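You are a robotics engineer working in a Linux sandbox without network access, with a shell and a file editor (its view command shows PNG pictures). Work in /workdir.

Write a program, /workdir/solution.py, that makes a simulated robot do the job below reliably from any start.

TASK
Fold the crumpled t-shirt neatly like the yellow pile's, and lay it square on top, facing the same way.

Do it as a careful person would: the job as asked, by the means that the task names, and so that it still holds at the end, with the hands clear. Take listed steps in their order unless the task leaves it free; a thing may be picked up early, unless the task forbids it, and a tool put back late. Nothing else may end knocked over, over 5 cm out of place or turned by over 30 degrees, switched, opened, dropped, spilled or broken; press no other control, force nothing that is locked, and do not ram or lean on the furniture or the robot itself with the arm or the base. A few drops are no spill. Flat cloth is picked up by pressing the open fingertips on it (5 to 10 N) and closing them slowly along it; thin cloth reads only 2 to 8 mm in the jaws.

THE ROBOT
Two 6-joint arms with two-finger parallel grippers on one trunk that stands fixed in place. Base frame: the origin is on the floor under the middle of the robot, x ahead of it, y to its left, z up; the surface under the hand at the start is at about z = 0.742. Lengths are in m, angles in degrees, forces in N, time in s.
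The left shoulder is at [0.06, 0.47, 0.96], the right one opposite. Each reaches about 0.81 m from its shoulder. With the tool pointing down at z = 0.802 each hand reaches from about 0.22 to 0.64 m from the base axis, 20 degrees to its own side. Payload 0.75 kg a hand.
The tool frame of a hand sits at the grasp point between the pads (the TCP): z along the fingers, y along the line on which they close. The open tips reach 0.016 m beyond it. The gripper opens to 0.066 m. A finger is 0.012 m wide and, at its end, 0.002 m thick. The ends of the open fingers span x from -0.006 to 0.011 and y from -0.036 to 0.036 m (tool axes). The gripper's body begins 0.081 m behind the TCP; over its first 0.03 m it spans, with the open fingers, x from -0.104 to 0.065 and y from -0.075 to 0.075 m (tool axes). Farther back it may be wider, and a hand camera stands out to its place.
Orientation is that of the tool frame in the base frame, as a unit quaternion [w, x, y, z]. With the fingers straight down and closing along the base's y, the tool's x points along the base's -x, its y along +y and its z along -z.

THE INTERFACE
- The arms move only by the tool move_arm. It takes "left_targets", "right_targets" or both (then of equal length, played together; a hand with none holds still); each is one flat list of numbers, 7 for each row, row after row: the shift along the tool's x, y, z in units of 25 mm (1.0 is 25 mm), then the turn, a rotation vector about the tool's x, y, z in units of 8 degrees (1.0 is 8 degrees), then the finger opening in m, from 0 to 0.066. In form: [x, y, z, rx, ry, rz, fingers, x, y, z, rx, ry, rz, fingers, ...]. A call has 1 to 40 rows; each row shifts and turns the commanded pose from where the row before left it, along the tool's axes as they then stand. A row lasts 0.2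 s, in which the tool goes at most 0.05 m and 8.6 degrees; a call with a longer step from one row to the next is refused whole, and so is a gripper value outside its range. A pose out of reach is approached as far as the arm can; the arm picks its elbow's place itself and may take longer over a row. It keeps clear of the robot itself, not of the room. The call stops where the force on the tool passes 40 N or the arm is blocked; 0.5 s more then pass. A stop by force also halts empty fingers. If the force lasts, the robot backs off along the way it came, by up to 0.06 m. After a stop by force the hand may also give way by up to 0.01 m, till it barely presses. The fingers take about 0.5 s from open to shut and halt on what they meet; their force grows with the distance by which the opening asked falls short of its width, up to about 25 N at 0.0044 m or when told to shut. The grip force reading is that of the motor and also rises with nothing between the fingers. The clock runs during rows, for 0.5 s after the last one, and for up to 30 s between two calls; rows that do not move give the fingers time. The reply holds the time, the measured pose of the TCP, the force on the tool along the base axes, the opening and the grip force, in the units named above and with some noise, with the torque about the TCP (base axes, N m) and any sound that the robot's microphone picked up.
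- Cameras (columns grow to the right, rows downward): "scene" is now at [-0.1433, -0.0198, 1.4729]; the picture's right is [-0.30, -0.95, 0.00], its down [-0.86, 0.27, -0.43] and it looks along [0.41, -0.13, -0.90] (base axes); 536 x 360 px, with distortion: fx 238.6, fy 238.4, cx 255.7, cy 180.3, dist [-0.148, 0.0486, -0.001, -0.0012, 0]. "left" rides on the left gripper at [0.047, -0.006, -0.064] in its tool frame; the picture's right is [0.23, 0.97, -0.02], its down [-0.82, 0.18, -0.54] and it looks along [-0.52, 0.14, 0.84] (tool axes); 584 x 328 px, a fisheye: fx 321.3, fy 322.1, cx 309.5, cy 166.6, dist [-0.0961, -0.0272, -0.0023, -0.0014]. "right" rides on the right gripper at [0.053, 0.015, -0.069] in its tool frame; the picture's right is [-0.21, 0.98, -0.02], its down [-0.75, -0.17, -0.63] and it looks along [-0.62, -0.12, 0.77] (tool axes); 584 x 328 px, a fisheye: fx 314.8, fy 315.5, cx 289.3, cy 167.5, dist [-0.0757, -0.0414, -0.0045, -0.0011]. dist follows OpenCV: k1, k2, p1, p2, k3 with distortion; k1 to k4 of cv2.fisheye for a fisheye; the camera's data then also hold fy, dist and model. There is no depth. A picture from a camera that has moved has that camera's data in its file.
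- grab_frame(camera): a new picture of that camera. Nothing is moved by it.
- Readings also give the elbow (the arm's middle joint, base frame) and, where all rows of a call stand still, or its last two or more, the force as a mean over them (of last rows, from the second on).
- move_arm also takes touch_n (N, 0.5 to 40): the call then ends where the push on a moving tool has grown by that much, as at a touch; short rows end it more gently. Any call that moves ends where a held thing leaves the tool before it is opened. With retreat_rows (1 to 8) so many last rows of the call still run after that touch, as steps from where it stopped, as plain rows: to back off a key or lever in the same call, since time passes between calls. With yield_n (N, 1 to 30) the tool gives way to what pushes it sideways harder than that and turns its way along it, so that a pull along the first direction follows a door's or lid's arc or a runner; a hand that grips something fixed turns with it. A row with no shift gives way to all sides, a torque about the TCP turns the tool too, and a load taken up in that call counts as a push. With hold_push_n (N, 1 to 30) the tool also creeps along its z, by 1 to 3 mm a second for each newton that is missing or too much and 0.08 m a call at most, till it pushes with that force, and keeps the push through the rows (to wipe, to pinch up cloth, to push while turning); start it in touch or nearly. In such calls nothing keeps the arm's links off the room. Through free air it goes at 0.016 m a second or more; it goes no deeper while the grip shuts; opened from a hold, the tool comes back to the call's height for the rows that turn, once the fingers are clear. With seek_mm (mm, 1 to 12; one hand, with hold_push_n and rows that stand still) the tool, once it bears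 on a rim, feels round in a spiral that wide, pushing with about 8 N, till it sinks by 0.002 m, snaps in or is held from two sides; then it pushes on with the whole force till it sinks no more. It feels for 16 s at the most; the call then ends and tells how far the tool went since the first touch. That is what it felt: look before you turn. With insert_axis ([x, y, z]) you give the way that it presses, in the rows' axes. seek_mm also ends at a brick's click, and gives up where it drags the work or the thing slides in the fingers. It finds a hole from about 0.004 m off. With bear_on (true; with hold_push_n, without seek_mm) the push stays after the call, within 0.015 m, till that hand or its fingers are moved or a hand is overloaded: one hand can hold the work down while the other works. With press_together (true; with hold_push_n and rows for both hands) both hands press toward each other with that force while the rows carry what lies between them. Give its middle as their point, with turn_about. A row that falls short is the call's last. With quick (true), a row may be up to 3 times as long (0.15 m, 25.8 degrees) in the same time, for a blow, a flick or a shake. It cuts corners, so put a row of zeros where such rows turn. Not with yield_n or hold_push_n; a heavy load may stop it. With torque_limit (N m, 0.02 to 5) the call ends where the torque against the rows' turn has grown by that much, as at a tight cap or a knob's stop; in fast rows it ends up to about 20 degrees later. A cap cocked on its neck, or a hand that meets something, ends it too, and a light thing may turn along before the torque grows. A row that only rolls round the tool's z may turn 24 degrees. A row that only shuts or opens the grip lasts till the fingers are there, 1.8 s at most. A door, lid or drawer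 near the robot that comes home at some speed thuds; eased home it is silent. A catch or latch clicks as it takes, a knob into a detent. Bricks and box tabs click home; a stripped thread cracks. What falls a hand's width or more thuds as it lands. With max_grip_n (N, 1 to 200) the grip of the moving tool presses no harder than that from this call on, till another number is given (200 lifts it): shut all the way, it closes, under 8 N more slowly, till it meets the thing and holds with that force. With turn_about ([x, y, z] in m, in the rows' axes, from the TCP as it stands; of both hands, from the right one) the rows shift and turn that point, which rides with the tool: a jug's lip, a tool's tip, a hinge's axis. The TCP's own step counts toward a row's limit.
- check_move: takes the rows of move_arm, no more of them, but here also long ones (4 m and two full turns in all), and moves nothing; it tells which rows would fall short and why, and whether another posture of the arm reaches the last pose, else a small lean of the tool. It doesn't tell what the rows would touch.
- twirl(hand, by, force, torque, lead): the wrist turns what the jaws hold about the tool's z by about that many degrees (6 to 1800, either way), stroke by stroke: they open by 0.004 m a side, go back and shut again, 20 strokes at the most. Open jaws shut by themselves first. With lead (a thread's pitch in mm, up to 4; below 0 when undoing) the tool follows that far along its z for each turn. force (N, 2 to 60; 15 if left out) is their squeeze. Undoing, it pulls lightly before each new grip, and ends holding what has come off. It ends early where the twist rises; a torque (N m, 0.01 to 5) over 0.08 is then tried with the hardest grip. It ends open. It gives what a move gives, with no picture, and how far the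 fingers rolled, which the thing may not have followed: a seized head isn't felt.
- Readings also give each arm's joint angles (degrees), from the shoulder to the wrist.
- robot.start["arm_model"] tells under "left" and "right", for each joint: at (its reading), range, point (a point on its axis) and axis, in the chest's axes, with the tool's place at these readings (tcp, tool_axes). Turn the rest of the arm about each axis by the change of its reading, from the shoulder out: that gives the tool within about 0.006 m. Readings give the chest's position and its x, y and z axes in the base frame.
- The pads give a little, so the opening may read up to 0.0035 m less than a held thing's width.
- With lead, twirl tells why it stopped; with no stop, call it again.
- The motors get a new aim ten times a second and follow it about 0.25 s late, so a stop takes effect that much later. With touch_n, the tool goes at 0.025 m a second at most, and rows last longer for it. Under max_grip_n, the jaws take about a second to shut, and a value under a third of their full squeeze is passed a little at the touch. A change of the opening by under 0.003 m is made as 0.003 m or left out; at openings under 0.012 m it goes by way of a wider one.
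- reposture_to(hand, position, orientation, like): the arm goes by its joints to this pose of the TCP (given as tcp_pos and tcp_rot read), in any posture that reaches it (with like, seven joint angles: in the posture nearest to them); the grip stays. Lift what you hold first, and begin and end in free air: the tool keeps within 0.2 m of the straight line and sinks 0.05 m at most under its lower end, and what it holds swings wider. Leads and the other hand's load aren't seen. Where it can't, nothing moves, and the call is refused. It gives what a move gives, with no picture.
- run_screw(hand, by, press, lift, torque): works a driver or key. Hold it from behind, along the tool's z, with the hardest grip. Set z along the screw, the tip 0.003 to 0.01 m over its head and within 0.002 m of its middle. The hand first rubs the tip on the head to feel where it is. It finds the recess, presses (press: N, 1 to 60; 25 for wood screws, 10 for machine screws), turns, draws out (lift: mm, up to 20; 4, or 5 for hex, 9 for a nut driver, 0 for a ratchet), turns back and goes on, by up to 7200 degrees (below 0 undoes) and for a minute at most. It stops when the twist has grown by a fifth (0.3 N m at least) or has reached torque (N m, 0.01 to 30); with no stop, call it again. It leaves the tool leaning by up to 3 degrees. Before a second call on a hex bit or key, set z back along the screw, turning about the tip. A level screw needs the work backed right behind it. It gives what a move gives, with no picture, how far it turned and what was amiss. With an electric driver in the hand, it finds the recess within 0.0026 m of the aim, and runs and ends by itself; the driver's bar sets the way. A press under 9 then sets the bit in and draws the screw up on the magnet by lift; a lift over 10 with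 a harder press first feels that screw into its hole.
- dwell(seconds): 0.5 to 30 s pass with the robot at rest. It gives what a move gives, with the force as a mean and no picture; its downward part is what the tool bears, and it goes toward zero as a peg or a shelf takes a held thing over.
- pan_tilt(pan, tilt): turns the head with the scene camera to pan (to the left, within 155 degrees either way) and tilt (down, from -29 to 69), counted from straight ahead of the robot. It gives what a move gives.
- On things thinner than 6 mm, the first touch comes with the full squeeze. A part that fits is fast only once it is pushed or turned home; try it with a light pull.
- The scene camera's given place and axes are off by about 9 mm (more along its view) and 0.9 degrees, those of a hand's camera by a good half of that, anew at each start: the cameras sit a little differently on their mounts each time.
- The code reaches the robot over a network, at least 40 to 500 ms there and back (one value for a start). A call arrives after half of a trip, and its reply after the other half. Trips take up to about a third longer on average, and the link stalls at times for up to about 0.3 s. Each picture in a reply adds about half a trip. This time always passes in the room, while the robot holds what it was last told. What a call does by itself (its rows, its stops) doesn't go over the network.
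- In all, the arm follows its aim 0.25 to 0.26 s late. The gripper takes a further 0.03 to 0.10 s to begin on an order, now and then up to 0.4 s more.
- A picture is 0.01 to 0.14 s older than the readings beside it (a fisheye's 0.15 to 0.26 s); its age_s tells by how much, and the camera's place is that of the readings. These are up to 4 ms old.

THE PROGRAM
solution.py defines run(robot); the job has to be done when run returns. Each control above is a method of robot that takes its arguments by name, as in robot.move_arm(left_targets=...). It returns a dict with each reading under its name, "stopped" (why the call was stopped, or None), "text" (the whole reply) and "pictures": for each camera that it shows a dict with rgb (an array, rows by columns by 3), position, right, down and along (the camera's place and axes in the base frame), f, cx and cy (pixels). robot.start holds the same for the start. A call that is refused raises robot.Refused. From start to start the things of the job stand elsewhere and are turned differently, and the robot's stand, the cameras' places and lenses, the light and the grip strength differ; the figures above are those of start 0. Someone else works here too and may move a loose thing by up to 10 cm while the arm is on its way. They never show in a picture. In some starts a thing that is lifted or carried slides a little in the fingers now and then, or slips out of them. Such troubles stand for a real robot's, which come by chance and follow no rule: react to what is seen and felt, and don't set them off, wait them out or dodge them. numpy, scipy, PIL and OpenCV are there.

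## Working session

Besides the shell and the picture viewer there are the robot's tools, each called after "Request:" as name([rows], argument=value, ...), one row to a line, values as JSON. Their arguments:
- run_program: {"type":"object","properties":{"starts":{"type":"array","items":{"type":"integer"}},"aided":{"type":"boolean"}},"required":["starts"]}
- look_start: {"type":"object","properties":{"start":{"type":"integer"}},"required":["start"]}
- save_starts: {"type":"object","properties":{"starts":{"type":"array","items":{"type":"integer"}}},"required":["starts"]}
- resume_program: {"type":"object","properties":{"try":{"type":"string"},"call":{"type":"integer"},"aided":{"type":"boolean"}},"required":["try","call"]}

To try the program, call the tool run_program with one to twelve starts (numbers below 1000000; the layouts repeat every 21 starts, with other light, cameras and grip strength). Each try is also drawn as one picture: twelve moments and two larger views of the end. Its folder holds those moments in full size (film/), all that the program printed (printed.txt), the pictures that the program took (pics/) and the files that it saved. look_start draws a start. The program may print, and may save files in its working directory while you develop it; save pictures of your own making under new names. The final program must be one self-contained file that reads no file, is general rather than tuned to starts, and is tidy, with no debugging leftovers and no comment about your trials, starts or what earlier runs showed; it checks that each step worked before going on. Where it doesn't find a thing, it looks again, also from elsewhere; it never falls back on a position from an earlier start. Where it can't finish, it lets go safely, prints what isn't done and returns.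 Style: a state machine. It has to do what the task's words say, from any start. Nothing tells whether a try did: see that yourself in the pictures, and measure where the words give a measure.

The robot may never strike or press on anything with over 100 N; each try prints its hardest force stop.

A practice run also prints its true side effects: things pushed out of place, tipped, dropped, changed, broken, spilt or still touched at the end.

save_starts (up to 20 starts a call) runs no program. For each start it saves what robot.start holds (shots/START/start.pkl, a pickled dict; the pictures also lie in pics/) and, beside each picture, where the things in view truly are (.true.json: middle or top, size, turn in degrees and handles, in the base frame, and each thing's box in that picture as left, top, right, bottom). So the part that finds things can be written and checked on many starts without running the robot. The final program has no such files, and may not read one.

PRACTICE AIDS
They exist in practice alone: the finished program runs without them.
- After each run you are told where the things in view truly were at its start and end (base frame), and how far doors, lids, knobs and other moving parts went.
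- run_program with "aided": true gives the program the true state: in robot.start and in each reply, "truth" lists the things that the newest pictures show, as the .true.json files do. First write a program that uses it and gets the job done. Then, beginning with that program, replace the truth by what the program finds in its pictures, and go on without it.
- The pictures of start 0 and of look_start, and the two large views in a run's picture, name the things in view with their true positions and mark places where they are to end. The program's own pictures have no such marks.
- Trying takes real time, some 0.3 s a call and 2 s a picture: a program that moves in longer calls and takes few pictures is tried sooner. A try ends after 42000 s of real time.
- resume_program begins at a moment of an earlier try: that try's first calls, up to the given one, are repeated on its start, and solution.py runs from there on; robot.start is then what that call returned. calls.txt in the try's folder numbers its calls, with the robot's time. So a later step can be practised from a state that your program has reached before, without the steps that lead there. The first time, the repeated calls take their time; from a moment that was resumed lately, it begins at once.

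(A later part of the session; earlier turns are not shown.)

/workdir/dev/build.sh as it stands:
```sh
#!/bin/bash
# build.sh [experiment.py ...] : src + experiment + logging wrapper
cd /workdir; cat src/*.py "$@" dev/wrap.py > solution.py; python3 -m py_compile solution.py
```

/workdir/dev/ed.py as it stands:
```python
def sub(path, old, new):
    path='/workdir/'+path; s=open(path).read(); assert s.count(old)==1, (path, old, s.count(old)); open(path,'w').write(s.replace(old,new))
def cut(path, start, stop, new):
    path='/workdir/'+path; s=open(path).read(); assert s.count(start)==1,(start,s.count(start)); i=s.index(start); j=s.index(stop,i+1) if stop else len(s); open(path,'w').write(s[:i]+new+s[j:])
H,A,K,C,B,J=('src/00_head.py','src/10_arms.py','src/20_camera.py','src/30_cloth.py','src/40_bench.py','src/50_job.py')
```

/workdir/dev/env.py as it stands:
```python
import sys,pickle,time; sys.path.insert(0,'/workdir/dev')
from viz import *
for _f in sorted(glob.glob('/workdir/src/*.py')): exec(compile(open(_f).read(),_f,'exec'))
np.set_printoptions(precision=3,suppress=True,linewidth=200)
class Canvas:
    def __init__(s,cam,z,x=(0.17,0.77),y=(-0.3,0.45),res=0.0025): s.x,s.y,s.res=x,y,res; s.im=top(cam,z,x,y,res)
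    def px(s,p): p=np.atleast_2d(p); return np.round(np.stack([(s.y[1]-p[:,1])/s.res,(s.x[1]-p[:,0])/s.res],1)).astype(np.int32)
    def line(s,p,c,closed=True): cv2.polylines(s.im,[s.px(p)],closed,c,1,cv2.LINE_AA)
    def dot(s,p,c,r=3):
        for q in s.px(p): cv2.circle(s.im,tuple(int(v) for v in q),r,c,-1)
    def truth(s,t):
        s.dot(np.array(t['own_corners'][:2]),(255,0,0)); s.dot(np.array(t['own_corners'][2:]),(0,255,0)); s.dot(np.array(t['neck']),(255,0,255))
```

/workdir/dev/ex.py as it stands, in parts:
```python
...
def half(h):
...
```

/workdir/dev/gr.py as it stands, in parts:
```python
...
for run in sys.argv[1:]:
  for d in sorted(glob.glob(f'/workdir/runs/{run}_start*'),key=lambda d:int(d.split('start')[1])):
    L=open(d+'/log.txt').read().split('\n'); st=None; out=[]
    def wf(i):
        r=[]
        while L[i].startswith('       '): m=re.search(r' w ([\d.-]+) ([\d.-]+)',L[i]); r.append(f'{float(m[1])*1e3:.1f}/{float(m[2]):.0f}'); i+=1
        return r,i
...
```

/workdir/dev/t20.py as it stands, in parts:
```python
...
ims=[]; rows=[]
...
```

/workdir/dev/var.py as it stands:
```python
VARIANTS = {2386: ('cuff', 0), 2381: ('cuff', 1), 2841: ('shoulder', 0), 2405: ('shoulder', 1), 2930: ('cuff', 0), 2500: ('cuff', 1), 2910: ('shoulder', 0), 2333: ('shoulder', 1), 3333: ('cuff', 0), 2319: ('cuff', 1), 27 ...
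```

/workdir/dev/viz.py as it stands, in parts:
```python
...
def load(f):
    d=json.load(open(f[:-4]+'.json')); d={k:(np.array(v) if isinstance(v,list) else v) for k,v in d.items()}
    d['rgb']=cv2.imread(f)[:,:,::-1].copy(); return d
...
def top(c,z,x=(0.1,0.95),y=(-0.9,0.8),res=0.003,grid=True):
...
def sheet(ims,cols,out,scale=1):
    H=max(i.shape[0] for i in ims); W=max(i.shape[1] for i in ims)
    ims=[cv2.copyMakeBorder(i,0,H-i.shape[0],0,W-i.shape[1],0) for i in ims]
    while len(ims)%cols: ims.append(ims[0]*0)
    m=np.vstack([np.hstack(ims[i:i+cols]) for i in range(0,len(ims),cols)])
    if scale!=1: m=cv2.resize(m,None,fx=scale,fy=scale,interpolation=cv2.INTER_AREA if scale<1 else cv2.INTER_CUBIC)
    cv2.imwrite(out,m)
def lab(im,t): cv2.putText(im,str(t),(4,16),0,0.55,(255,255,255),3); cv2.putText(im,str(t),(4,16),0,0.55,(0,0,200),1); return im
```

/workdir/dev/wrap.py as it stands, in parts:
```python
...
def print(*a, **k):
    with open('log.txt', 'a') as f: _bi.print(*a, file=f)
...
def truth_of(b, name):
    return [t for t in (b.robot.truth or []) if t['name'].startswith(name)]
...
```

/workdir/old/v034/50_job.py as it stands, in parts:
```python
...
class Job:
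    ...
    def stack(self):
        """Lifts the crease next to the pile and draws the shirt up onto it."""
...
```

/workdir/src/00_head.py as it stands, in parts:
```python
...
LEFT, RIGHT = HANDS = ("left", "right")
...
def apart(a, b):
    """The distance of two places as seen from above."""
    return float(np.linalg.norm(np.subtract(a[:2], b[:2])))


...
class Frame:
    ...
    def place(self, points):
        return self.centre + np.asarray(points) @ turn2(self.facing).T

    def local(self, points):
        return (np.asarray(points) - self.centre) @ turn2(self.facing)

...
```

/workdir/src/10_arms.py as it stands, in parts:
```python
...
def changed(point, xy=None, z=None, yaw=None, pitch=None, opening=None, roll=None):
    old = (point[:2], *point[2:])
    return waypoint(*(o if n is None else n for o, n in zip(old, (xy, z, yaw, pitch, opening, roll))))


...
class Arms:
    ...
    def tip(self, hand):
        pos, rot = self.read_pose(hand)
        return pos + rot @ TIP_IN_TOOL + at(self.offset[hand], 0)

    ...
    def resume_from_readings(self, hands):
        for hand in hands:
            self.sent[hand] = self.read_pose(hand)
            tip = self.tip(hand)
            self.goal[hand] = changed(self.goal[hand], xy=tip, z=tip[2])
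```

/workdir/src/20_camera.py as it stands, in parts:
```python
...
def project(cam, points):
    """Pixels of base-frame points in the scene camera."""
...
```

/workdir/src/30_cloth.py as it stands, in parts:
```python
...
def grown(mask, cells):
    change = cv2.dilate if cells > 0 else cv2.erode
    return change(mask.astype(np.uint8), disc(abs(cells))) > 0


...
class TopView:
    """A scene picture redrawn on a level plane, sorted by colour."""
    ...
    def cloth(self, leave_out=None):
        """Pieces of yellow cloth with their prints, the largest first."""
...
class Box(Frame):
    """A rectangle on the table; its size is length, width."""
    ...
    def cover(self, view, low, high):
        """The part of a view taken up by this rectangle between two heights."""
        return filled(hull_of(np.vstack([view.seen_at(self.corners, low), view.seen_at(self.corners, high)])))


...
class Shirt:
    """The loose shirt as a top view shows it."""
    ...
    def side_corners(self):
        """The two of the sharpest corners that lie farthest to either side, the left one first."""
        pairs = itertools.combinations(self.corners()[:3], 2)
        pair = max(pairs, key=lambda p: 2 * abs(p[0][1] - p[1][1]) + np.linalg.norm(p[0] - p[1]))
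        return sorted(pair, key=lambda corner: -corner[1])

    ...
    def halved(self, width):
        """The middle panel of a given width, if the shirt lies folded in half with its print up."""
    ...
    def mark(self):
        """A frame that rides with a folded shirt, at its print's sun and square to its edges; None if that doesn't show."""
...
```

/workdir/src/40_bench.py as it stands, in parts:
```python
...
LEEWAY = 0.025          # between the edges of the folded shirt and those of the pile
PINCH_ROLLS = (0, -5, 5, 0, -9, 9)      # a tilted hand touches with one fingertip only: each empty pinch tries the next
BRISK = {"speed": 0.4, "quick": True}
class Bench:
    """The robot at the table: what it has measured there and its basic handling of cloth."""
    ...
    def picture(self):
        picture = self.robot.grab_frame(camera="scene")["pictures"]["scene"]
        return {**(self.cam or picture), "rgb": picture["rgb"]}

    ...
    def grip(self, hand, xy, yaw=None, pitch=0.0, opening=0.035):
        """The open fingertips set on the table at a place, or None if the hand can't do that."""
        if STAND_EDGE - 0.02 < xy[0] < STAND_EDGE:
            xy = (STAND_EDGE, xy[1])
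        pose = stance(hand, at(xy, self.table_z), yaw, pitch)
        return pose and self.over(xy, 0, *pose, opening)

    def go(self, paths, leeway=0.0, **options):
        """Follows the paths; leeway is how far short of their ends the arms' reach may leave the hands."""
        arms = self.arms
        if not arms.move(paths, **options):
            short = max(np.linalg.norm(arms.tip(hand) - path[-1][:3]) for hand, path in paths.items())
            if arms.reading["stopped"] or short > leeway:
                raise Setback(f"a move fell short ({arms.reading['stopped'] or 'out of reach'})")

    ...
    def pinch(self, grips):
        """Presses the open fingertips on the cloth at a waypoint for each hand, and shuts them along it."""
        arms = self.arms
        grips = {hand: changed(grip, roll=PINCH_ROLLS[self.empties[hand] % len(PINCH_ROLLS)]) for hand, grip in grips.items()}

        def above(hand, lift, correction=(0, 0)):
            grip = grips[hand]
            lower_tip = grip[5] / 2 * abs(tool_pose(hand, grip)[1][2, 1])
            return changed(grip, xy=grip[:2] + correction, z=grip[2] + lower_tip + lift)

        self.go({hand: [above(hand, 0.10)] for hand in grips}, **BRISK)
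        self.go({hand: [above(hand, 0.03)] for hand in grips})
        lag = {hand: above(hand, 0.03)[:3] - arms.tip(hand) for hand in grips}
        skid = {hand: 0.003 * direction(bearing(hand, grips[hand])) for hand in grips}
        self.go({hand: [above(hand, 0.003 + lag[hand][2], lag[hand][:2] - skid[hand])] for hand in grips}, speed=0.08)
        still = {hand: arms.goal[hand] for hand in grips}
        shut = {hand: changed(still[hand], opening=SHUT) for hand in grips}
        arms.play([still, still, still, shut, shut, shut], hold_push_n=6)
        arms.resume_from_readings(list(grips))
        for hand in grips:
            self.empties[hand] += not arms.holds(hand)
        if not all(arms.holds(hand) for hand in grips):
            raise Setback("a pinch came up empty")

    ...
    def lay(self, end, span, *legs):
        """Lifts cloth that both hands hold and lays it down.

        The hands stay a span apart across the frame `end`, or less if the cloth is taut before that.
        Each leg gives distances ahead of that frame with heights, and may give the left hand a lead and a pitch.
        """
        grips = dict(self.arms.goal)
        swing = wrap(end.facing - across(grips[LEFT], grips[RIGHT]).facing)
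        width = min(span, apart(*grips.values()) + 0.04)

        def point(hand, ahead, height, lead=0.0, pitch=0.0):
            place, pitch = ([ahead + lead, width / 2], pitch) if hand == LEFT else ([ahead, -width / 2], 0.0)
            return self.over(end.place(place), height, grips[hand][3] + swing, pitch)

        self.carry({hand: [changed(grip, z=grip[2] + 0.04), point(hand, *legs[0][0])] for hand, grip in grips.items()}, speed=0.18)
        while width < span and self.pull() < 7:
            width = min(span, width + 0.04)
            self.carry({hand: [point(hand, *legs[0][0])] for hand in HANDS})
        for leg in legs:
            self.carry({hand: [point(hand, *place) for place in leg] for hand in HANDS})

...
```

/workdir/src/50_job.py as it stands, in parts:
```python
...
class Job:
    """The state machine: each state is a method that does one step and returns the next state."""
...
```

View /workdir/m1.png

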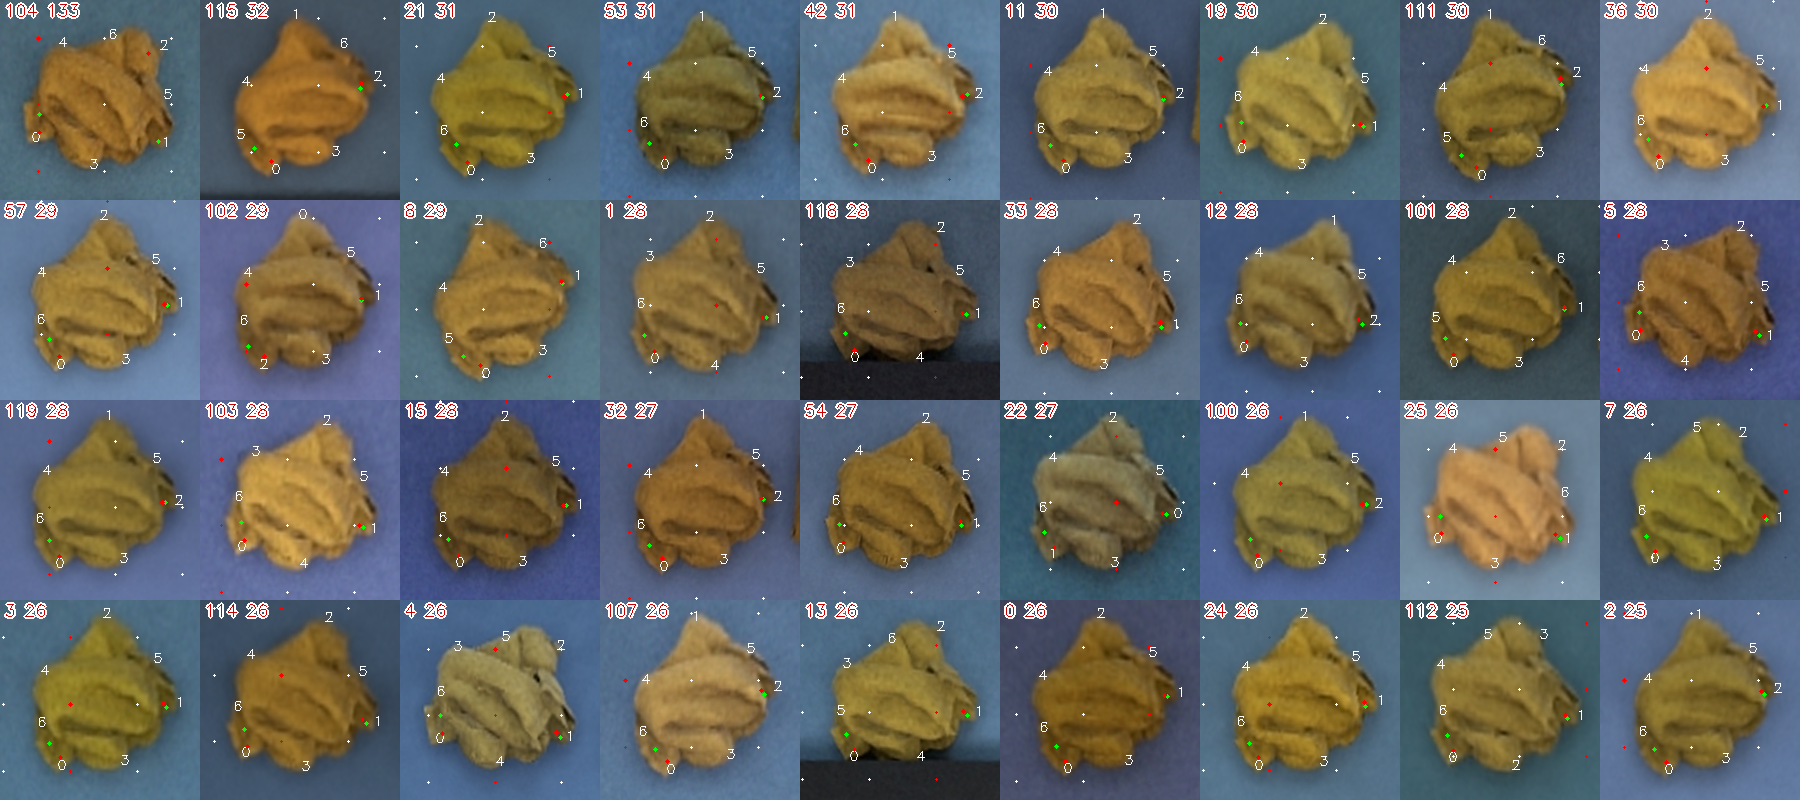

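```bash
cd /workdir && cat > dev/half.py <<'EOF'
# half.py RUN_start ... : halved shirt before each Z fold (panel frame), with the grips, and the packet after it
import sys; sys.path.insert(0,'/workdir/dev')
from env import *
res=0.0013; ims=[]
def patch(cam,F,z,hu,hv):
    u,v=np.meshgrid(np.arange(hu,-hu,-res),np.arange(hv,-hv,-res),indexing='ij'); P=F.place(np.stack([u,v],-1))
    uv=project(cam,np.dstack([P,np.full(u.shape,z)])).astype(np.float32); im=cv2.remap(np.ascontiguousarray(cam['rgb'][...,::-1]),uv[...,0],uv[...,1],cv2.INTER_CUBIC)
    im=np.clip(im*(230/np.percentile(im,99)),0,255).astype(np.uint8)
    return im,lambda p:(lambda q:np.round(np.stack([(hv-q[:,1])/res,(hu-q[:,0])/res],1)).astype(np.int32))(F.local(np.atleast_2d(p)))
for a in sys.argv[1:]:
    ev=pickle.load(open(f'runs/{a.replace("_","_start")}/ev.pkl','rb'))
    for i,e in enumerate(ev):
        if e['kind']=='pinch' and len(e['grips'])==2 and e['grips']['left'][4]>0.045:
            h=ev[i-1]; nx=next((x for x in ev[i+1:] if x['kind']=='pic' and 'look' in x['who']),None)
            if nx is None or 'inspect' not in nx['who']: continue
            P=Box(*h['pile']); v=TopView(h['cam'],h['zt']+0.013); sh=Shirt(v,v.cloth(leave_out=grown(P.cover(v,h['zt'],h['zt']+0.04),2))[0]); pan=sh.halved(P.size[1])
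            im,px=patch(h['cam'],pan,h['zt']+0.013,0.15,0.26); cv2.polylines(im,[px(pan.corners)],True,(255,255,255),1)
            for g in e['grips'].values(): cv2.circle(im,tuple(map(int,px(g[0])[0])),3,(0,0,0),-1)
            im2,px=patch(nx['cam'],P,h['zt']+0.066,0.15,0.135); cv2.polylines(im2,[px(P.corners)],True,(255,255,255),1)
            im=np.hstack([im,im2]); lab(im,f'{a}:{i}'); ims.append(im)
sheet(ims,3,'m1.png')
EOF
python3 dev/half.py 039_2 040_107 040_119 040_100 040_102 040_111 040_104 040_101 040_103 040_112 040_114 040_115 040_118 039_42 039_22 039_36
```

```text
(no output)
```

View /workdir/m1.png

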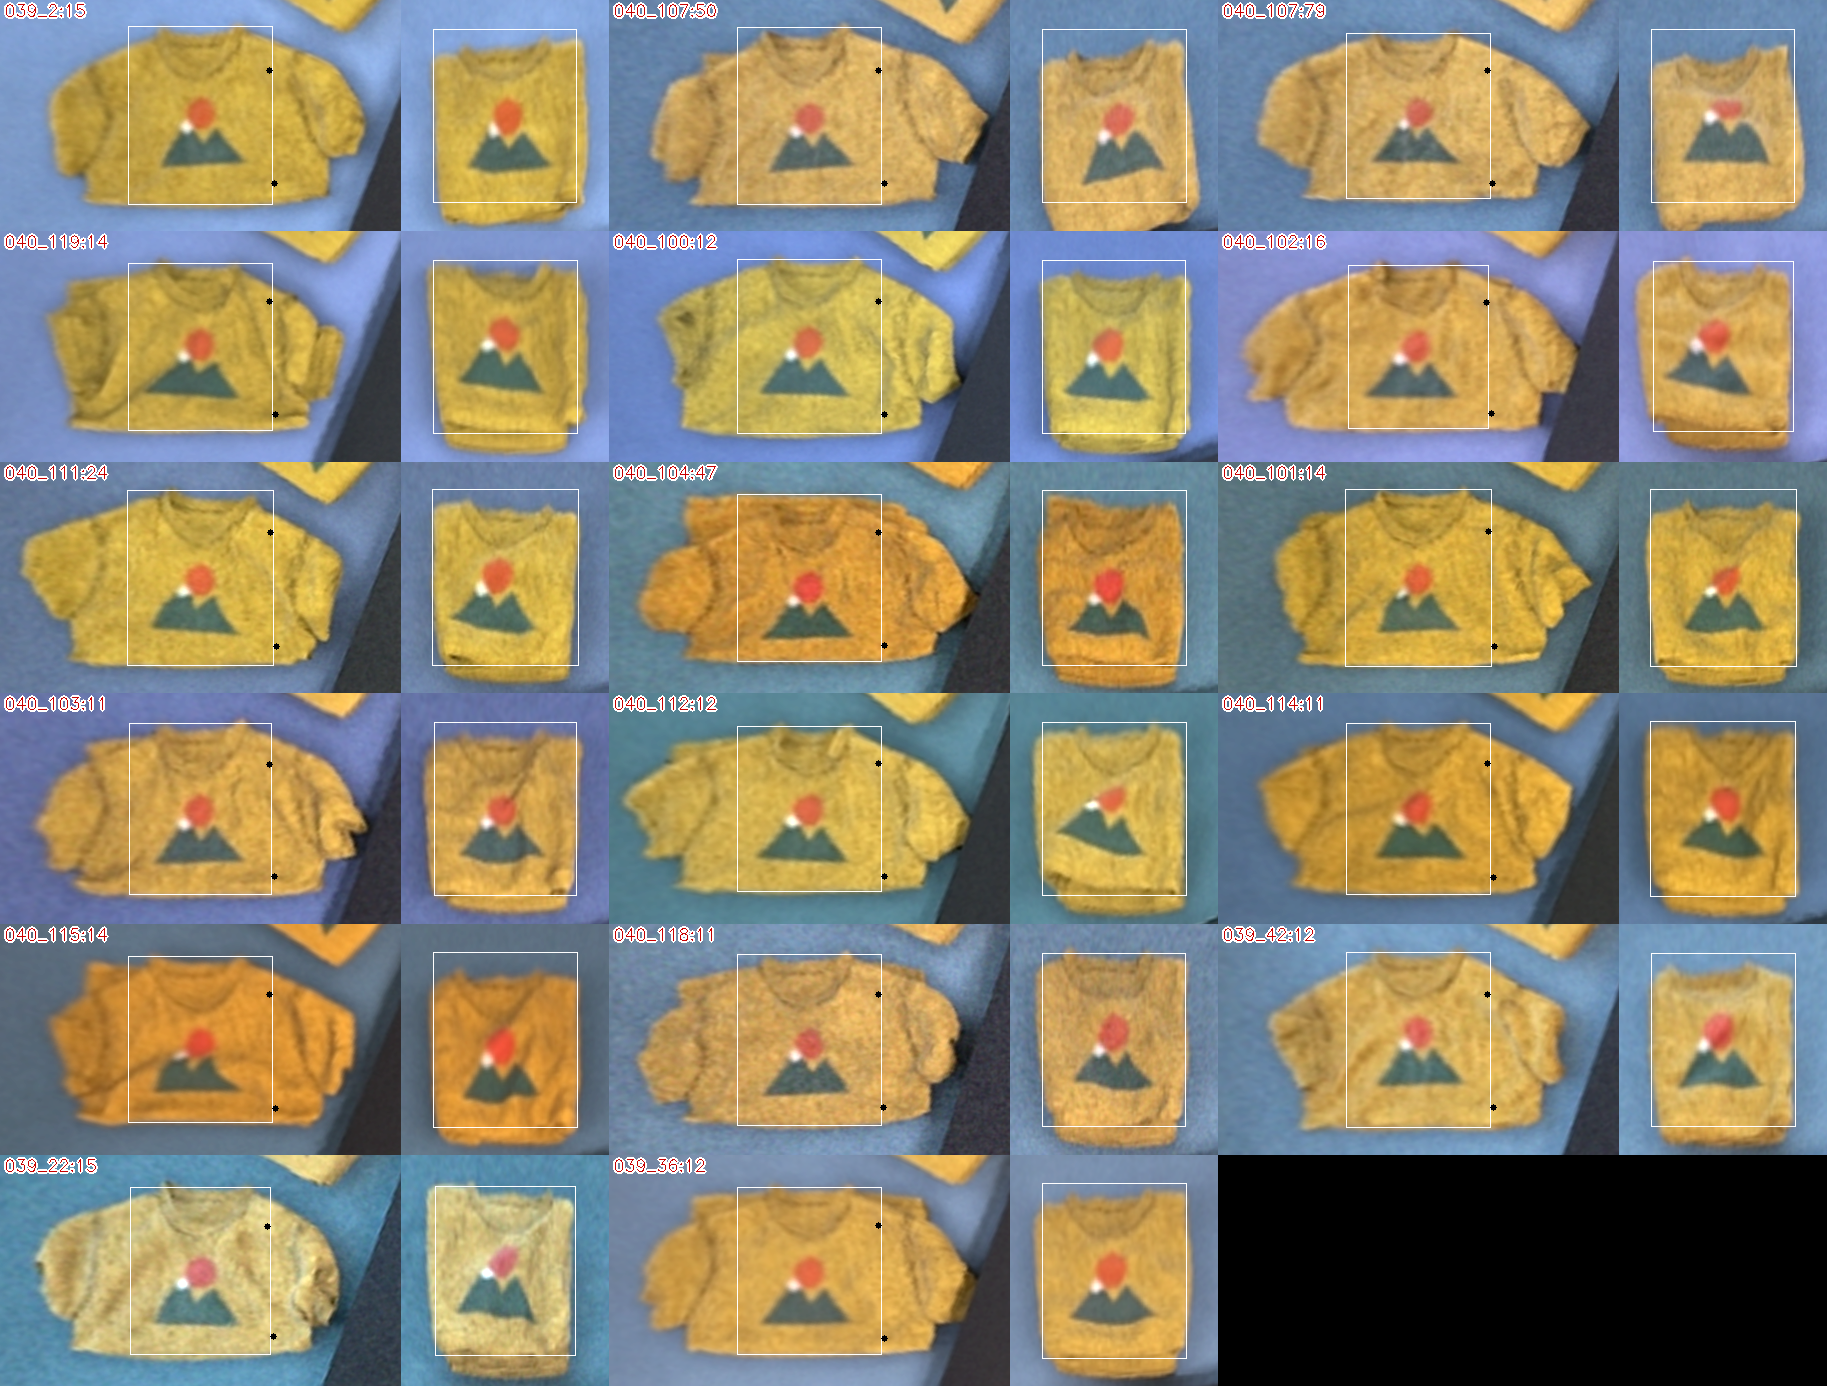

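```bash
cd /workdir && cat dev/mkstate.py; grep -n "^STATE\|picture" runs/039_start2/log.txt | head -50; sed -n 80,88p runs/039_start2/calls.txt | cut -c1-120
```

```text
# mkstate.py RUNDIR EVINDEX : writes dev/state.py with the bench state at that picture, prints the call number
import sys,pickle,base64
ev=pickle.load(open(f'/workdir/runs/{sys.argv[1]}/ev.pkl','rb'))
i=int(sys.argv[2]); e=ev[i] if i>=0 else [x for x in ev if x['kind']=='pic'][i]
d={k:e[k] for k in ('zt','ph','off','goal','sent','pile','n')}; d['cam']={k:v for k,v in e['cam'].items() if k!='rgb'}; d['memo']=e.get('memo')
open('/workdir/dev/state.py','w').write(f'''
import pickle as _p, base64 as _b
_ST = _p.loads(_b.b64decode({base64.b64encode(pickle.dumps(d))!r}))
def restore(b):
    s = _ST; b.cam, b.table_z, b.pile_height = s['cam'], s['zt'], s['ph']
    b.arms.offset, b.arms.goal, b.arms.sent = s['off'], {{h: np.r_[g, 0][:7] for h, g in s['goal'].items()}}, dict(s['sent'])
    b.pile = Box(*s['pile'][:2], s['pile'][2] * (FOLDED_SIZE if len(s['pile']) > 3 else 1)); b.robot.n = s['n']
def survey(self):
    restore(self.bench); self.surveyed = True
    for k, v in (_ST['memo'] or {{}}).items(): setattr(self, k, Box(*v[1:]) if isinstance(v, tuple) and v[:1] == ('Box',) else v)
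    return getattr(self, globals().get('FIRST', 'assess'))
Job.survey = survey
''')
print('call',e['n'],'pile',e['pile'])
2:STATE survey call 0 wall 0
24:  picture 0 call #15 survey/look
25:STATE feel_table call 15 wall 19
32:STATE assess call 18 wall 25
35:  picture 1 call #20 assess/look
36:STATE open_heap call 20 wall 28
74:STATE assess call 32 wall 516
78:  picture 3 call #34 assess/look
79:STATE spread_by_hem call 34 wall 521
102:STATE assess call 41 wall 807
106:  picture 5 call #43 assess/look
107:STATE fold_in_half call 43 wall 814
122:STATE recover call 47 wall 877
126:STATE assess call 48 wall 903
130:  picture 7 call #50 assess/look
131:STATE fold_in_half call 50 wall 910
146:STATE recover call 54 wall 961
150:STATE assess call 55 wall 987
154:  picture 9 call #57 assess/look
155:STATE fold_in_half call 57 wall 991
178:STATE assess call 64 wall 1350
182:  picture 11 call #66 assess/look
184:STATE bring_pile call 66 wall 1354
195:  picture 12 call #72 push_pile/look
197:STATE bring_pile call 72 wall 1366
208:  picture 13 call #78 push_pile/look
210:STATE assess call 78 wall 1379
211:  picture 14 call #79 assess/look
213:STATE fold_onto_pile call 79 wall 1380
230:  picture 16 call #85 lay/carry
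234:  picture 17 call #87 lay/carry
238:  picture 18 call #89 lay/carry
242:  picture 19 call #91 lay/carry
246:STATE inspect call 92 wall 2050
250:  picture 20 call #94 inspect/look
252:STATE smooth call 94 wall 2069
257:STATE inspect call 96 wall 2228
260:  picture 21 call #98 inspect/look
262:STATE return_pile call 98 wall 2246
273:  picture 22 call #104 push_pile/look
275:STATE return_pile call 104 wall 2330
286:  picture 23 call #110 push_pile/look
288:STATE return_pile call 110 wall 2412
299:  picture 24 call #116 push_pile/look
301:STATE return_pile call 116 wall 2484
312:  picture 25 call #122 push_pile/look
314:STATE return_pile call 122 wall 2565
315:STATE inspect call 122 wall 2565
316:  picture 26 call #123 inspect/look
80 145.2 s move_arm
81 146.3 s move_arm
82 147.4 s move_arm
83 154.1 s move_arm
84 157.3 s move_arm
85 157.5 s grab_frame
86 159.9 s move_arm
87 160.2 s grab_frame
88 163.5 s move_arm
```

```bash
cd /workdir && mkdir -p old/v040 && cp src/*.py old/v040/ && cat > /tmp/e4.py <<'EOF'
import sys; sys.path.insert(0,'/workdir/dev')
from ed import *
sub(C,"key=lambda p: 2 * abs(p[0][1] - p[1][1]) + np.linalg.norm(p[0] - p[1]))","key=lambda p: abs(p[0][1] - p[1][1]) + 0.15 * apart(*p))")
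sub(B,"hold_push_n=6)\n        arms.resume_from_readings(list(grips))\n","""hold_push_n=PINCH_PRESS)
        arms.resume_from_readings(list(grips))
        self.go({hand: [changed(arms.goal[hand], z=arms.goal[hand][2] + 0.025)] for hand in grips}, speed=0.07)
""")
sub(B,"PINCH_ROLLS = (0","PINCH_PRESS = 6\nPINCH_ROLLS = (0")
sub(B,"changed(grip, z=grip[2] + 0.04), point","changed(grip, z=grip[2] + 0.02), point")
EOF
python3 /tmp/e4.py; python3 dev/mkstate.py 039_start2 14
cat > dev/x3.py <<'EOF'
LIMITS = dict(smooth=0, clear_pile=0, recover=1)
Job.give_up = lambda s, r: None
_f0 = Job.fold_onto_pile
def fold_onto_pile(s):
    s.bench.empties.update(EMPT); return _f0(s)
Job.fold_onto_pile = fold_onto_pile
_c0 = Bench.carry
def carry(s, *a, **k):
    _c0(s, *a, **k); s.picture(); t = truth_of(s, 'yellow souv')
    if t: print('CLOTH', np.round((np.array(t[0]['own_corners'] + [t[0]['centre']]) - s.arms.tip(RIGHT)) * 1000).astype(int).tolist())
Bench.carry = carry
EOF
echo "PINCH_PRESS=9.5; EMPT={LEFT:1}" > dev/var.py; dev/build.sh dev/state.py dev/x3.py dev/var.py
```

```text
call 79 pile (array([ 0.38780137, -0.13285662]), -13.783743629253488, array([0.22495188, 0.18599917]))
```

Request:
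resume_program(try="039_start2", call=79, aided=true)

```text
start 2: the program ran to its end; ended at 174 s after 17 calls; force stops 0; side effects: gr tees was pushed out of place; picture: runs/042_start2/film.png
truly, at the start (base frame, m): yellow souvenir t-shirt middle [0.459, -0.115, 0.768], its own corners (two of the hem, then the upper outer ends) [[0.394, -0.113, 0.741], [0.443, -0.19, 0.741], [0.479, -0.209, 0.741], [0.396, -0.045, 0.741]], the middle of its top edge [0.561, -0.11, 0.741], 20% lying open; folded yellow t-shirt middle [0.445, -0.505, 0.771], turned -88.0 degrees; folded yellow t-shirt middle [0.458, -0.496, 0.75], turned -90.0 degrees
truly, at the end (base frame, m): yellow souvenir t-shirt middle [0.36, -0.136, 0.792], its own corners (two of the hem, then the upper outer ends) [[0.443, -0.123, 0.785], [0.43, -0.168, 0.785], [0.398, -0.125, 0.797], [0.37, -0.175, 0.782]], the middle of its top edge [0.48, -0.157, 0.783], 30% lying open
```

```bash
cd /workdir; d=$(ls -d runs/* | tail -1); cut -c1-170 $d/log.txt | grep -A12 hold_push; grep -E "CLOTH|DISORDER" $d/log.txt; echo "PINCH_PRESS=6; EMPT={LEFT:1}" > dev/var.py; dev/build.sh dev/state.py dev/x3.py dev/var.py
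```

```text
  #84 t=154.7 w=105 rows=6 {'hold_push_n': 9.5} 
       l goal [  0.323   0.18    0.745 -68.899   0.   ] err [ 3.  1. -0.] F [-0.5, 1.3, 10.0] M [-0.01, 0.06, 0.02] w 0.0074 11.0 J [43, 31, 0, 109, 7, 42, -31]
       r goal [  0.388   0.045   0.747 -68.899 -26.   ] err [ 1.  7. -6.] F [-1.8, -3.8, 10.4] M [-0.01, 0.02, -0.0] w 0.0039 33.5 J [50, 59, 0, 56, 29, 54, 104]
  #85 t=155.8 w=122 rows=2  
       l goal [  0.327   0.181   0.769 -68.899   0.   ] err [ -8.   6. -15.] F [0.5, -0.8, -1.4] M [-0.02, -0.06, 0.01] w 0.0072 10.5 J [44, 30, 0, 108, 6, 47, -30]
       r goal [  0.389   0.053   0.766 -68.899 -26.   ] err [ -8.  -5. -23.] F [-2.1, 0.0, 0.3] M [-0.02, 0.05, -0.02] w 0.0039 32.7 J [50, 59, 0, 55, 27, 57, 106]
  #86 t=158.8 w=164 rows=11  
       l goal [  0.322   0.006   1.1   -15.796   8.   ] err [  3.  -2. -19.] F [0.0, 0.6, -1.7] M [0.03, 0.04, 0.03] w 0.007 9.7 J [61, 32, 0, 36, -6, 100, 44]
       r goal [  0.472  -0.023   1.1   -15.796   0.   ] err [ -5.   8. -31.] F [-0.5, 1.0, -0.5] M [0.04, -0.01, 0.11] w 0.0036 32.8 J [48, 35, 0, 38, 0, 79, 63]
  picture 2 call #87 lay/carry
CLOTH [[-25, -52, -220], [-3, -20, -61], [-61, -33, -108], [-84, 15, -304], [-82, 1, -94]]
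  #88 t=161.7 w=198 rows=8  
       l goal [  0.279  -0.215   1.13  -15.796   0.   ] err [  9.  -1. -23.] F [0.6, 0.1, -1.3] M [-0.09, -0.01, 0.01] w 0.0069 9.0 J [70, 40, 0, 38, 2, 42, 54]
CLOTH [[-25, -52, -220], [-3, -20, -61], [-61, -33, -108], [-84, 15, -304], [-82, 1, -94]]
CLOTH [[-12, -30, -225], [-10, -19, -57], [-69, -38, -100], [-79, 35, -307], [-85, 4, -96]]
CLOTH [[-22, -124, -134], [-3, -28, -60], [-49, -38, -113], [-105, -187, -147], [-84, -28, -84]]
CLOTH [[18, 94, -9], [5, 50, -7], [-27, 91, 4], [-55, 43, -12], [-65, 80, -1]]
DISORDER 0.68 (array([-0.006, -0.002]), 5) (np.float64(0.041), [[-112, -102], [95, -98], [73, 94], [-134, 73]])
```

Request:
resume_program(try="039_start2", call=79, aided=true)

```text
start 2: the program ran to its end; ended at 178 s after 17 calls; force stops 0; side effects: gr tees was pushed out of place; picture: runs/043_start2/film.png
truly, at the start (base frame, m): yellow souvenir t-shirt middle [0.459, -0.115, 0.768], its own corners (two of the hem, then the upper outer ends) [[0.394, -0.113, 0.741], [0.443, -0.19, 0.741], [0.479, -0.209, 0.741], [0.396, -0.045, 0.741]], the middle of its top edge [0.561, -0.11, 0.741], 20% lying open; folded yellow t-shirt middle [0.445, -0.505, 0.771], turned -88.0 degrees; folded yellow t-shirt middle [0.458, -0.496, 0.75], turned -90.0 degrees
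truly, at the end (base frame, m): yellow souvenir t-shirt middle [0.36, -0.137, 0.792], its own corners (two of the hem, then the upper outer ends) [[0.451, -0.115, 0.783], [0.432, -0.168, 0.785], [0.413, -0.105, 0.791], [0.369, -0.174, 0.782]], the middle of its top edge [0.48, -0.158, 0.783], 30% lying open
```

```bash
cd /workdir; d=$(ls -d runs/* | tail -1); cut -c1-170 $d/log.txt | grep -A8 hold_push; grep -E "CLOTH|DISORDER" $d/log.txt
```

```text
  #84 t=154.5 w=108 rows=6 {'hold_push_n': 6} 
       l goal [  0.325   0.181   0.745 -68.839   0.   ] err [ 3.  3. -1.] F [0.7, 0.8, 6.5] M [-0.02, -0.02, 0.01] w 0.0066 10.6 J [43, 31, 0, 108, 6, 43, -30]
       r goal [  0.39    0.046   0.746 -68.839 -26.   ] err [-2.  5. -6.] F [-2.2, -3.9, 8.9] M [-0.01, 0.01, -0.06] w 0.0039 33.1 J [50, 59, 0, 56, 29, 54, 104]
  #85 t=155.6 w=125 rows=2  
       l goal [  0.328   0.183   0.769 -68.839   0.   ] err [ -5.   2. -10.] F [1.0, -1.7, -1.4] M [-0.01, -0.03, -0.02] w 0.0064 10.0 J [43, 29, 0, 108, 6, 46, -30]
       r goal [  0.388   0.051   0.766 -68.839 -26.   ] err [ -5.  -4. -23.] F [1.5, 3.6, -1.0] M [-0.04, -0.01, -0.02] w 0.0038 33.0 J [50, 59, 0, 56, 27, 56, 106]
  #86 t=158.7 w=160 rows=11  
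       l goal [  0.322   0.006   1.1   -13.997   8.   ] err [  4.   0. -15.] F [1.0, 0.7, -2.1] M [-0.01, 0.02, 0.05] w 0.0062 9.7 J [61, 31, 0, 38, -6, 99, 46]
       r goal [  0.471  -0.023   1.1   -13.997   0.   ] err [ -4.   5. -23.] F [0.1, 1.5, -0.3] M [0.09, 0.06, 0.09] w 0.0036 32.7 J [48, 34, 0, 39, 0, 79, 62]
CLOTH [[-9, -33, -224], [-5, -18, -62], [-56, -35, -111], [-72, 26, -305], [-78, 3, -96]]
CLOTH [[-22, -30, -224], [-16, -18, -59], [-70, -34, -102], [-91, 0, -305], [-88, -1, -92]]
CLOTH [[-22, -122, -141], [-3, -26, -62], [-45, -42, -117], [-107, -186, -153], [-83, -29, -86]]
CLOTH [[24, 103, -13], [6, 50, -11], [-14, 113, -5], [-58, 44, -14], [-66, 81, -2]]
DISORDER 0.67 (array([-0.011, -0.006]), 5) (np.float64(0.04), [[-119, -103], [95, -101], [72, 91], [-138, 63]])
```

```bash
cd /workdir && cat > dev/stg.py <<'EOF'
import sys; sys.path.insert(0,'/workdir/dev')
from env import *
ims=[]
for a in sys.argv[1:]:
  for i,e in enumerate(pickle.load(open(f'runs/{a.replace("_","_start")}/ev.pkl','rb'))):
    if e['kind']=='pic' and ('carry' in e['who'] or 'inspect' in e['who'] or 'pinch' in e['who']):
        c=project(e['cam'],np.array([0.40,-0.08,0.86])).astype(int); Z=3; x0,y0=c[0]-100,max(c[1]-90,0)
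        im=cv2.resize(e['cam']['rgb'][y0:y0+170,x0:x0+200,::-1],None,fx=Z,fy=Z,interpolation=cv2.INTER_CUBIC); im=np.clip(im*(235/np.percentile(im,99.5)),0,255).astype(np.uint8)
        def dot(p,col): cv2.circle(im,tuple(int(v) for v in (project(e['cam'],np.array(p))-[x0,y0]+0.5)*Z),3,col,-1)
        for t in e['truth'] or []:
            if 'own_corners' in t:
                for p,col in zip(t['own_corners']+[t['neck']],[(255,0,0)]*2+[(0,255,0)]*2+[(255,0,255)]): dot(p,col)
        for g in e['goal'].values(): dot(g[:3],(255,255,255))
        lab(im,f'{a}:{i}'); ims.append(im)
sheet(ims,3,'m1.png')
EOF
python3 dev/stg.py 043_2
```

```text
(no output)
```

View /workdir/m1.png

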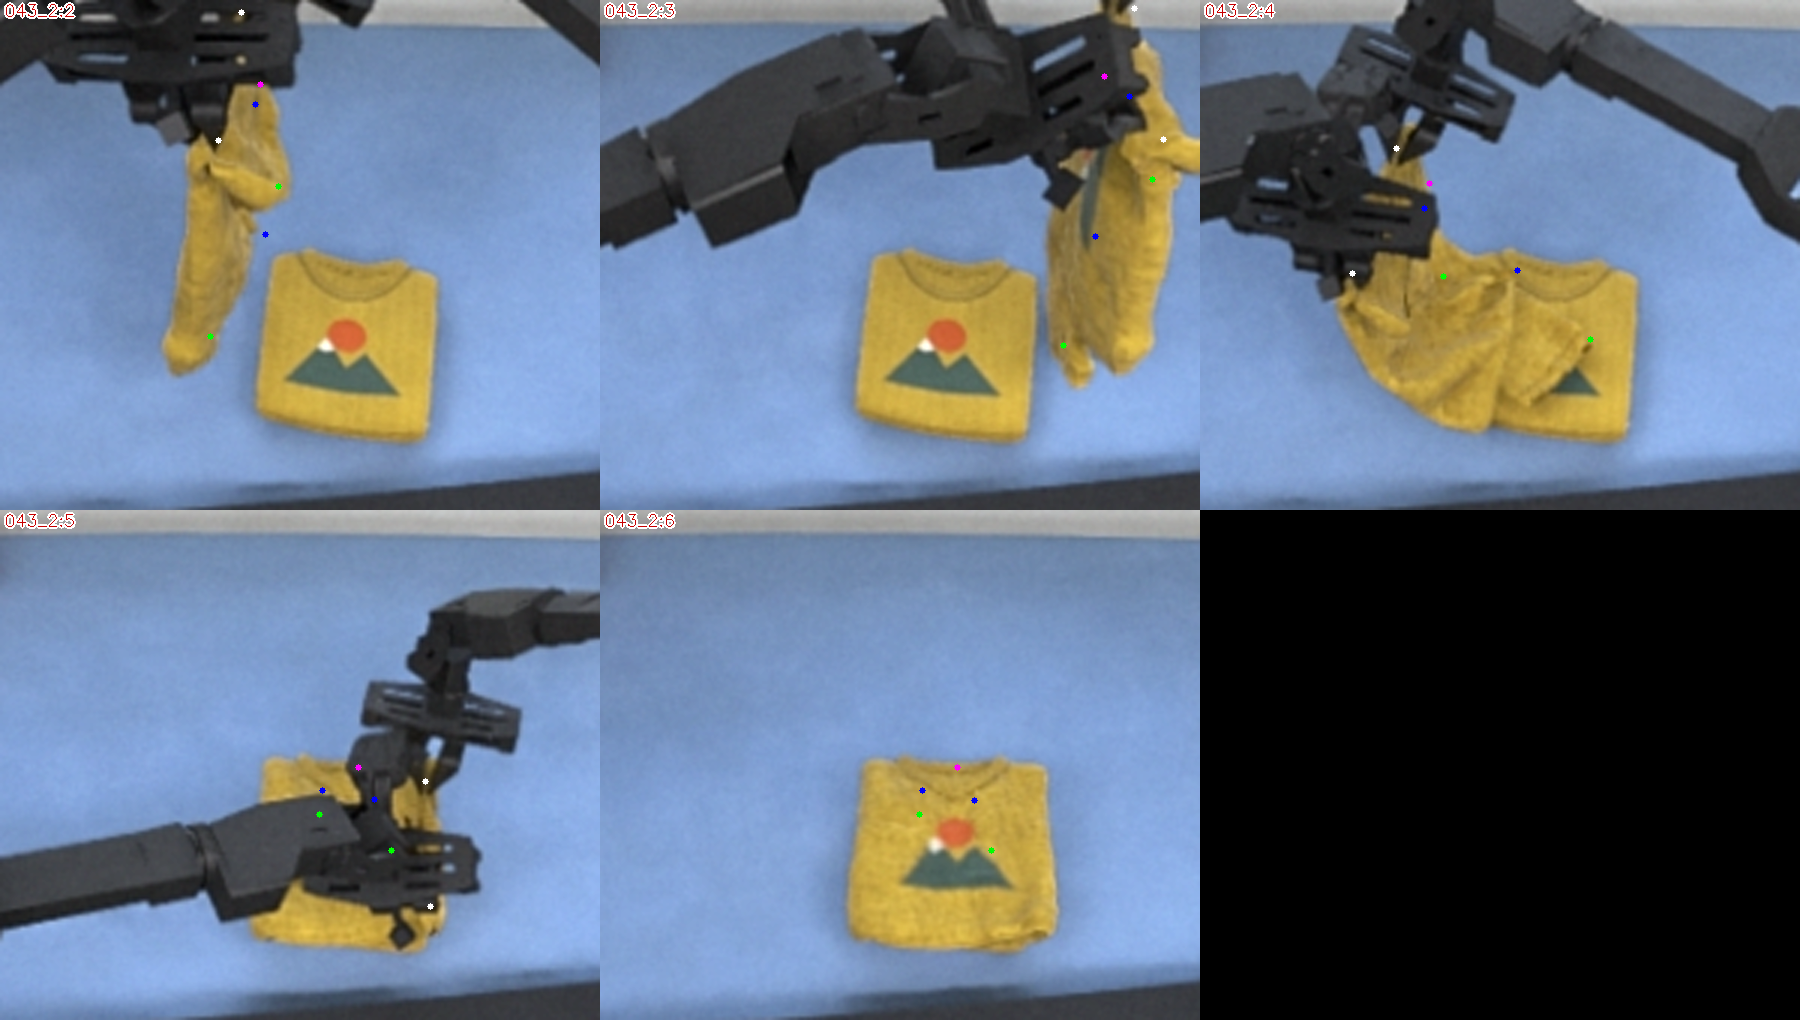

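```bash
cd /workdir && cat > dev/t24.py <<'EOF'
import sys,re; sys.path.insert(0,'/workdir/dev')
from env import *
rows=[]
for run in sys.argv[1:]:
  for d in sorted(glob.glob(f'runs/{run}_start*'),key=lambda d:int(d.split('start')[1])):
    ev=pickle.load(open(d+'/ev.pkl','rb')); txt=open(d+'/log.txt').read()
    for i,e in enumerate(ev):
        if e['kind']=='pinch' and len(e['grips'])==2 and e['grips']['left'][4]>0.045:
            h=ev[i-1]; nx=next((x for x in ev[i+1:] if x['kind']=='pic' and 'look' in x['who']),None)
            if nx is None or 'inspect' not in nx['who']: continue
            seg=txt[txt.index(f'STATE fold_onto_pile call {h["n"]} '):]; seg=seg[seg.index('hold_push_n'):]
            W=[(float(a)*1e3,float(b)) for a,b in re.findall(r' w ([\d.-]+) ([\d.-]+)',seg)[:8]]
            E=[np.array(a.split(),float) for a in re.findall(r'err \[([^\]]*)\]',seg)[:10]]
            G=[np.array(a.split(),float) for a in re.findall(r'goal \[([^\]]*)\]',seg)[:2]]
            P=Box(*h['pile']); v=TopView(h['cam'],h['zt']+0.013); sh=Shirt(v,v.cloth(leave_out=grown(P.cover(v,h['zt'],h['zt']+0.04),2))[0]); pan=sh.halved(P.size[1])
            if pan is None: continue
            v=TopView(nx['cam'],h['zt']+0.068); top=max([Shirt(v,p) for p in v.cloth()],key=lambda s:s.depth(P.centre)[0]); m=top.mark()
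            if m is None: continue
            du=(P.local(m.centre)-pan.local(sh.sun.centre))*1e3
            act=[(pan.local(G[k][:2]+E[k][:2]/1e3)-pan.local(g[0]))*1e3 for k,g in enumerate(e['grips'].values())]
            tr=[t for t in nx['truth'] or [] if 'own_corners' in t]; th=[t for t in h['truth'] or [] if 'own_corners' in t]; ex=''
            if tr and th:
                c=P.local(np.array(tr[0]['corners'])[:,:2]); hem=pan.local(np.array(th[0]['own_corners'])[:2,:2])[:,0]+pan.size[0]/2
                ex=f'waist tilt {np.degrees(np.arctan2(c[0,0]-c[3,0],c[3,1]-c[0,1])):.0f} c {P.local(tr[0]["centre"][:2])[0]*1e3:.0f} hem {np.round(hem*1e3)} L {pan.size[0]*1e3:.0f} h {(tr[0]["top_z"]-h["zt"]-0.042)*1e3:.0f}'
            rows.append((W[4][0]-W[5][0],f'{d[5:]:14s} wL {W[4][0]:.1f}/{W[4][1]:2.0f} wR {W[5][0]:.1f}/{W[5][1]:2.0f} shift {np.round(du)} turn {m.facing-P.facing:.0f} miss {np.round(act).astype(int).tolist()} {ex}',du[0],m.facing-P.facing))
for r in sorted(rows): print(f'{r[0]:5.1f}',r[1])
A=np.array([(r[0],r[2],r[3]) for r in rows]); print(np.corrcoef(A.T)[0], np.polyfit(A[:,0],A[:,1:],1), A.std(0))
EOF
python3 dev/t24.py 037 039 040
```

```text
 -3.9 039_start24    wL 3.2/23 wR 7.1/ 4 shift [ 5. -2.] turn -1 miss [[-1, -2], [1, 0]] waist tilt -2 c -9 hem [187. 151.] L 222 h 41
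 -3.1 039_start53    wL 3.1/34 wR 6.2/ 9 shift [-3.  2.] turn 1 miss [[-2, -1], [0, 3]] waist tilt -0 c -10 hem [185. 162.] L 212 h 35
 -3.1 040_start111   wL 3.1/33 wR 6.2/12 shift [3. 8.] turn -1 miss [[0, -1], [-1, 1]] 
 -2.8 039_start21    wL 4.5/30 wR 7.3/12 shift [-0. 10.] turn 0 miss [[-2, -1], [-1, -2]] waist tilt 0 c -5 hem [200. 154.] L 225 h 37
 -2.4 039_start32    wL 4.1/33 wR 6.5/ 9 shift [-2.  1.] turn -1 miss [[-1, -3], [-2, 2]] waist tilt 5 c -12 hem [159. 158.] L 219 h 40
 -1.7 039_start33    wL 5.9/ 7 wR 7.6/ 5 shift [1. 0.] turn 2 miss [[-3, -1], [-3, -1]] waist tilt 4 c -10 hem [181. 194.] L 210 h 40
 -0.8 040_start118   wL 3.9/26 wR 4.7/26 shift [14.  1.] turn -0 miss [[0, -2], [-2, -1]] 
 -0.7 039_start25    wL 4.1/33 wR 4.8/33 shift [2. 1.] turn 0 miss [[-1, -1], [-2, -1]] waist tilt 1 c -11 hem [155. 193.] L 221 h 39
 -0.6 039_start22    wL 6.1/ 3 wR 6.7/ 8 shift [10. -2.] turn -1 miss [[-3, -2], [-1, 1]] waist tilt 2 c -1 hem [157. 168.] L 218 h 33
 -0.4 039_start24    wL 5.9/15 wR 6.3/16 shift [ 3. -5.] turn 1 miss [[-2, -3], [-1, -1]] waist tilt 1 c -7 hem [179. 192.] L 218 h 37
 -0.4 040_start119   wL 6.1/13 wR 6.5/ 9 shift [13.  0.] turn 1 miss [[-1, -2], [-3, 1]] 
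 -0.3 040_start103   wL 5.8/21 wR 6.1/16 shift [-1.  4.] turn -1 miss [[-2, -1], [-3, 0]] 
 -0.1 040_start115   wL 6.2/11 wR 6.3/ 7 shift [-6.  3.] turn 0 miss [[-2, -3], [0, 2]] 
  0.0 039_start54    wL 5.8/23 wR 5.8/23 shift [ 4. -4.] turn 2 miss [[-2, -3], [-3, -1]] waist tilt 3 c -7 hem [198. 165.] L 213 h 37
  0.0 040_start101   wL 7.3/ 3 wR 7.3/ 4 shift [-2. -6.] turn 0 miss [[-3, -1], [2, 5]] 
  0.2 040_start102   wL 7.0/ 6 wR 6.8/ 7 shift [11. 10.] turn 0 miss [[-3, 0], [-2, 0]] 
  0.3 039_start25    wL 5.4/20 wR 5.1/33 shift [0. 2.] turn -0 miss [[0, -3], [-1, 1]] waist tilt 1 c -6 hem [185. 192.] L 213 h 32
  0.3 039_start57    wL 6.9/ 8 wR 6.6/ 9 shift [6. 5.] turn 0 miss [[-3, 0], [-5, 1]] waist tilt 2 c -3 hem [174. 174.] L 215 h 35
  0.3 040_start104   wL 6.8/ 5 wR 6.5/12 shift [-0.  5.] turn -1 miss [[-3, -2], [1, 3]] 
  0.3 040_start114   wL 6.6/ 7 wR 6.3/10 shift [ 2. -2.] turn 1 miss [[-1, -1], [-2, 1]] 
  0.3 040_start112   wL 6.1/19 wR 5.8/17 shift [13.  1.] turn 3 miss [[0, 0], [-4, 0]] 
  1.1 040_start100   wL 5.6/ 4 wR 4.5/33 shift [-6.  6.] turn 1 miss [[0, -3], [-5, 4]] 
  1.2 039_start36    wL 6.5/10 wR 5.3/33 shift [2. 5.] turn 1 miss [[-1, -1], [-3, 0]] waist tilt 2 c -6 hem [196. 199.] L 218 h 35
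  1.7 039_start42    wL 6.5/ 6 wR 4.8/ 7 shift [-2.  4.] turn 1 miss [[0, 0], [-2, -1]] waist tilt 7 c -18 hem [170. 143.] L 228 h 37
  2.6 040_start107   wL 6.7/ 6 wR 4.1/ 3 shift [ 3. -6.] turn 7 miss [[0, 0], [-1, 0]] 
  2.6 039_start2     wL 6.2/14 wR 3.6/33 shift [-6. -1.] turn 4 miss [[-1, -3], [-1, 2]] waist tilt 6 c -22 hem [170. 186.] L 231 h 42
  2.9 040_start107   wL 6.7/ 7 wR 3.8/ 3 shift [-4. -6.] turn 10 miss [[-2, -1], [-1, 0]] 
[ 1.    -0.152  0.638] [[-0.512  0.869]
 [ 2.101  1.229]] [1.713 5.764 2.332]
```

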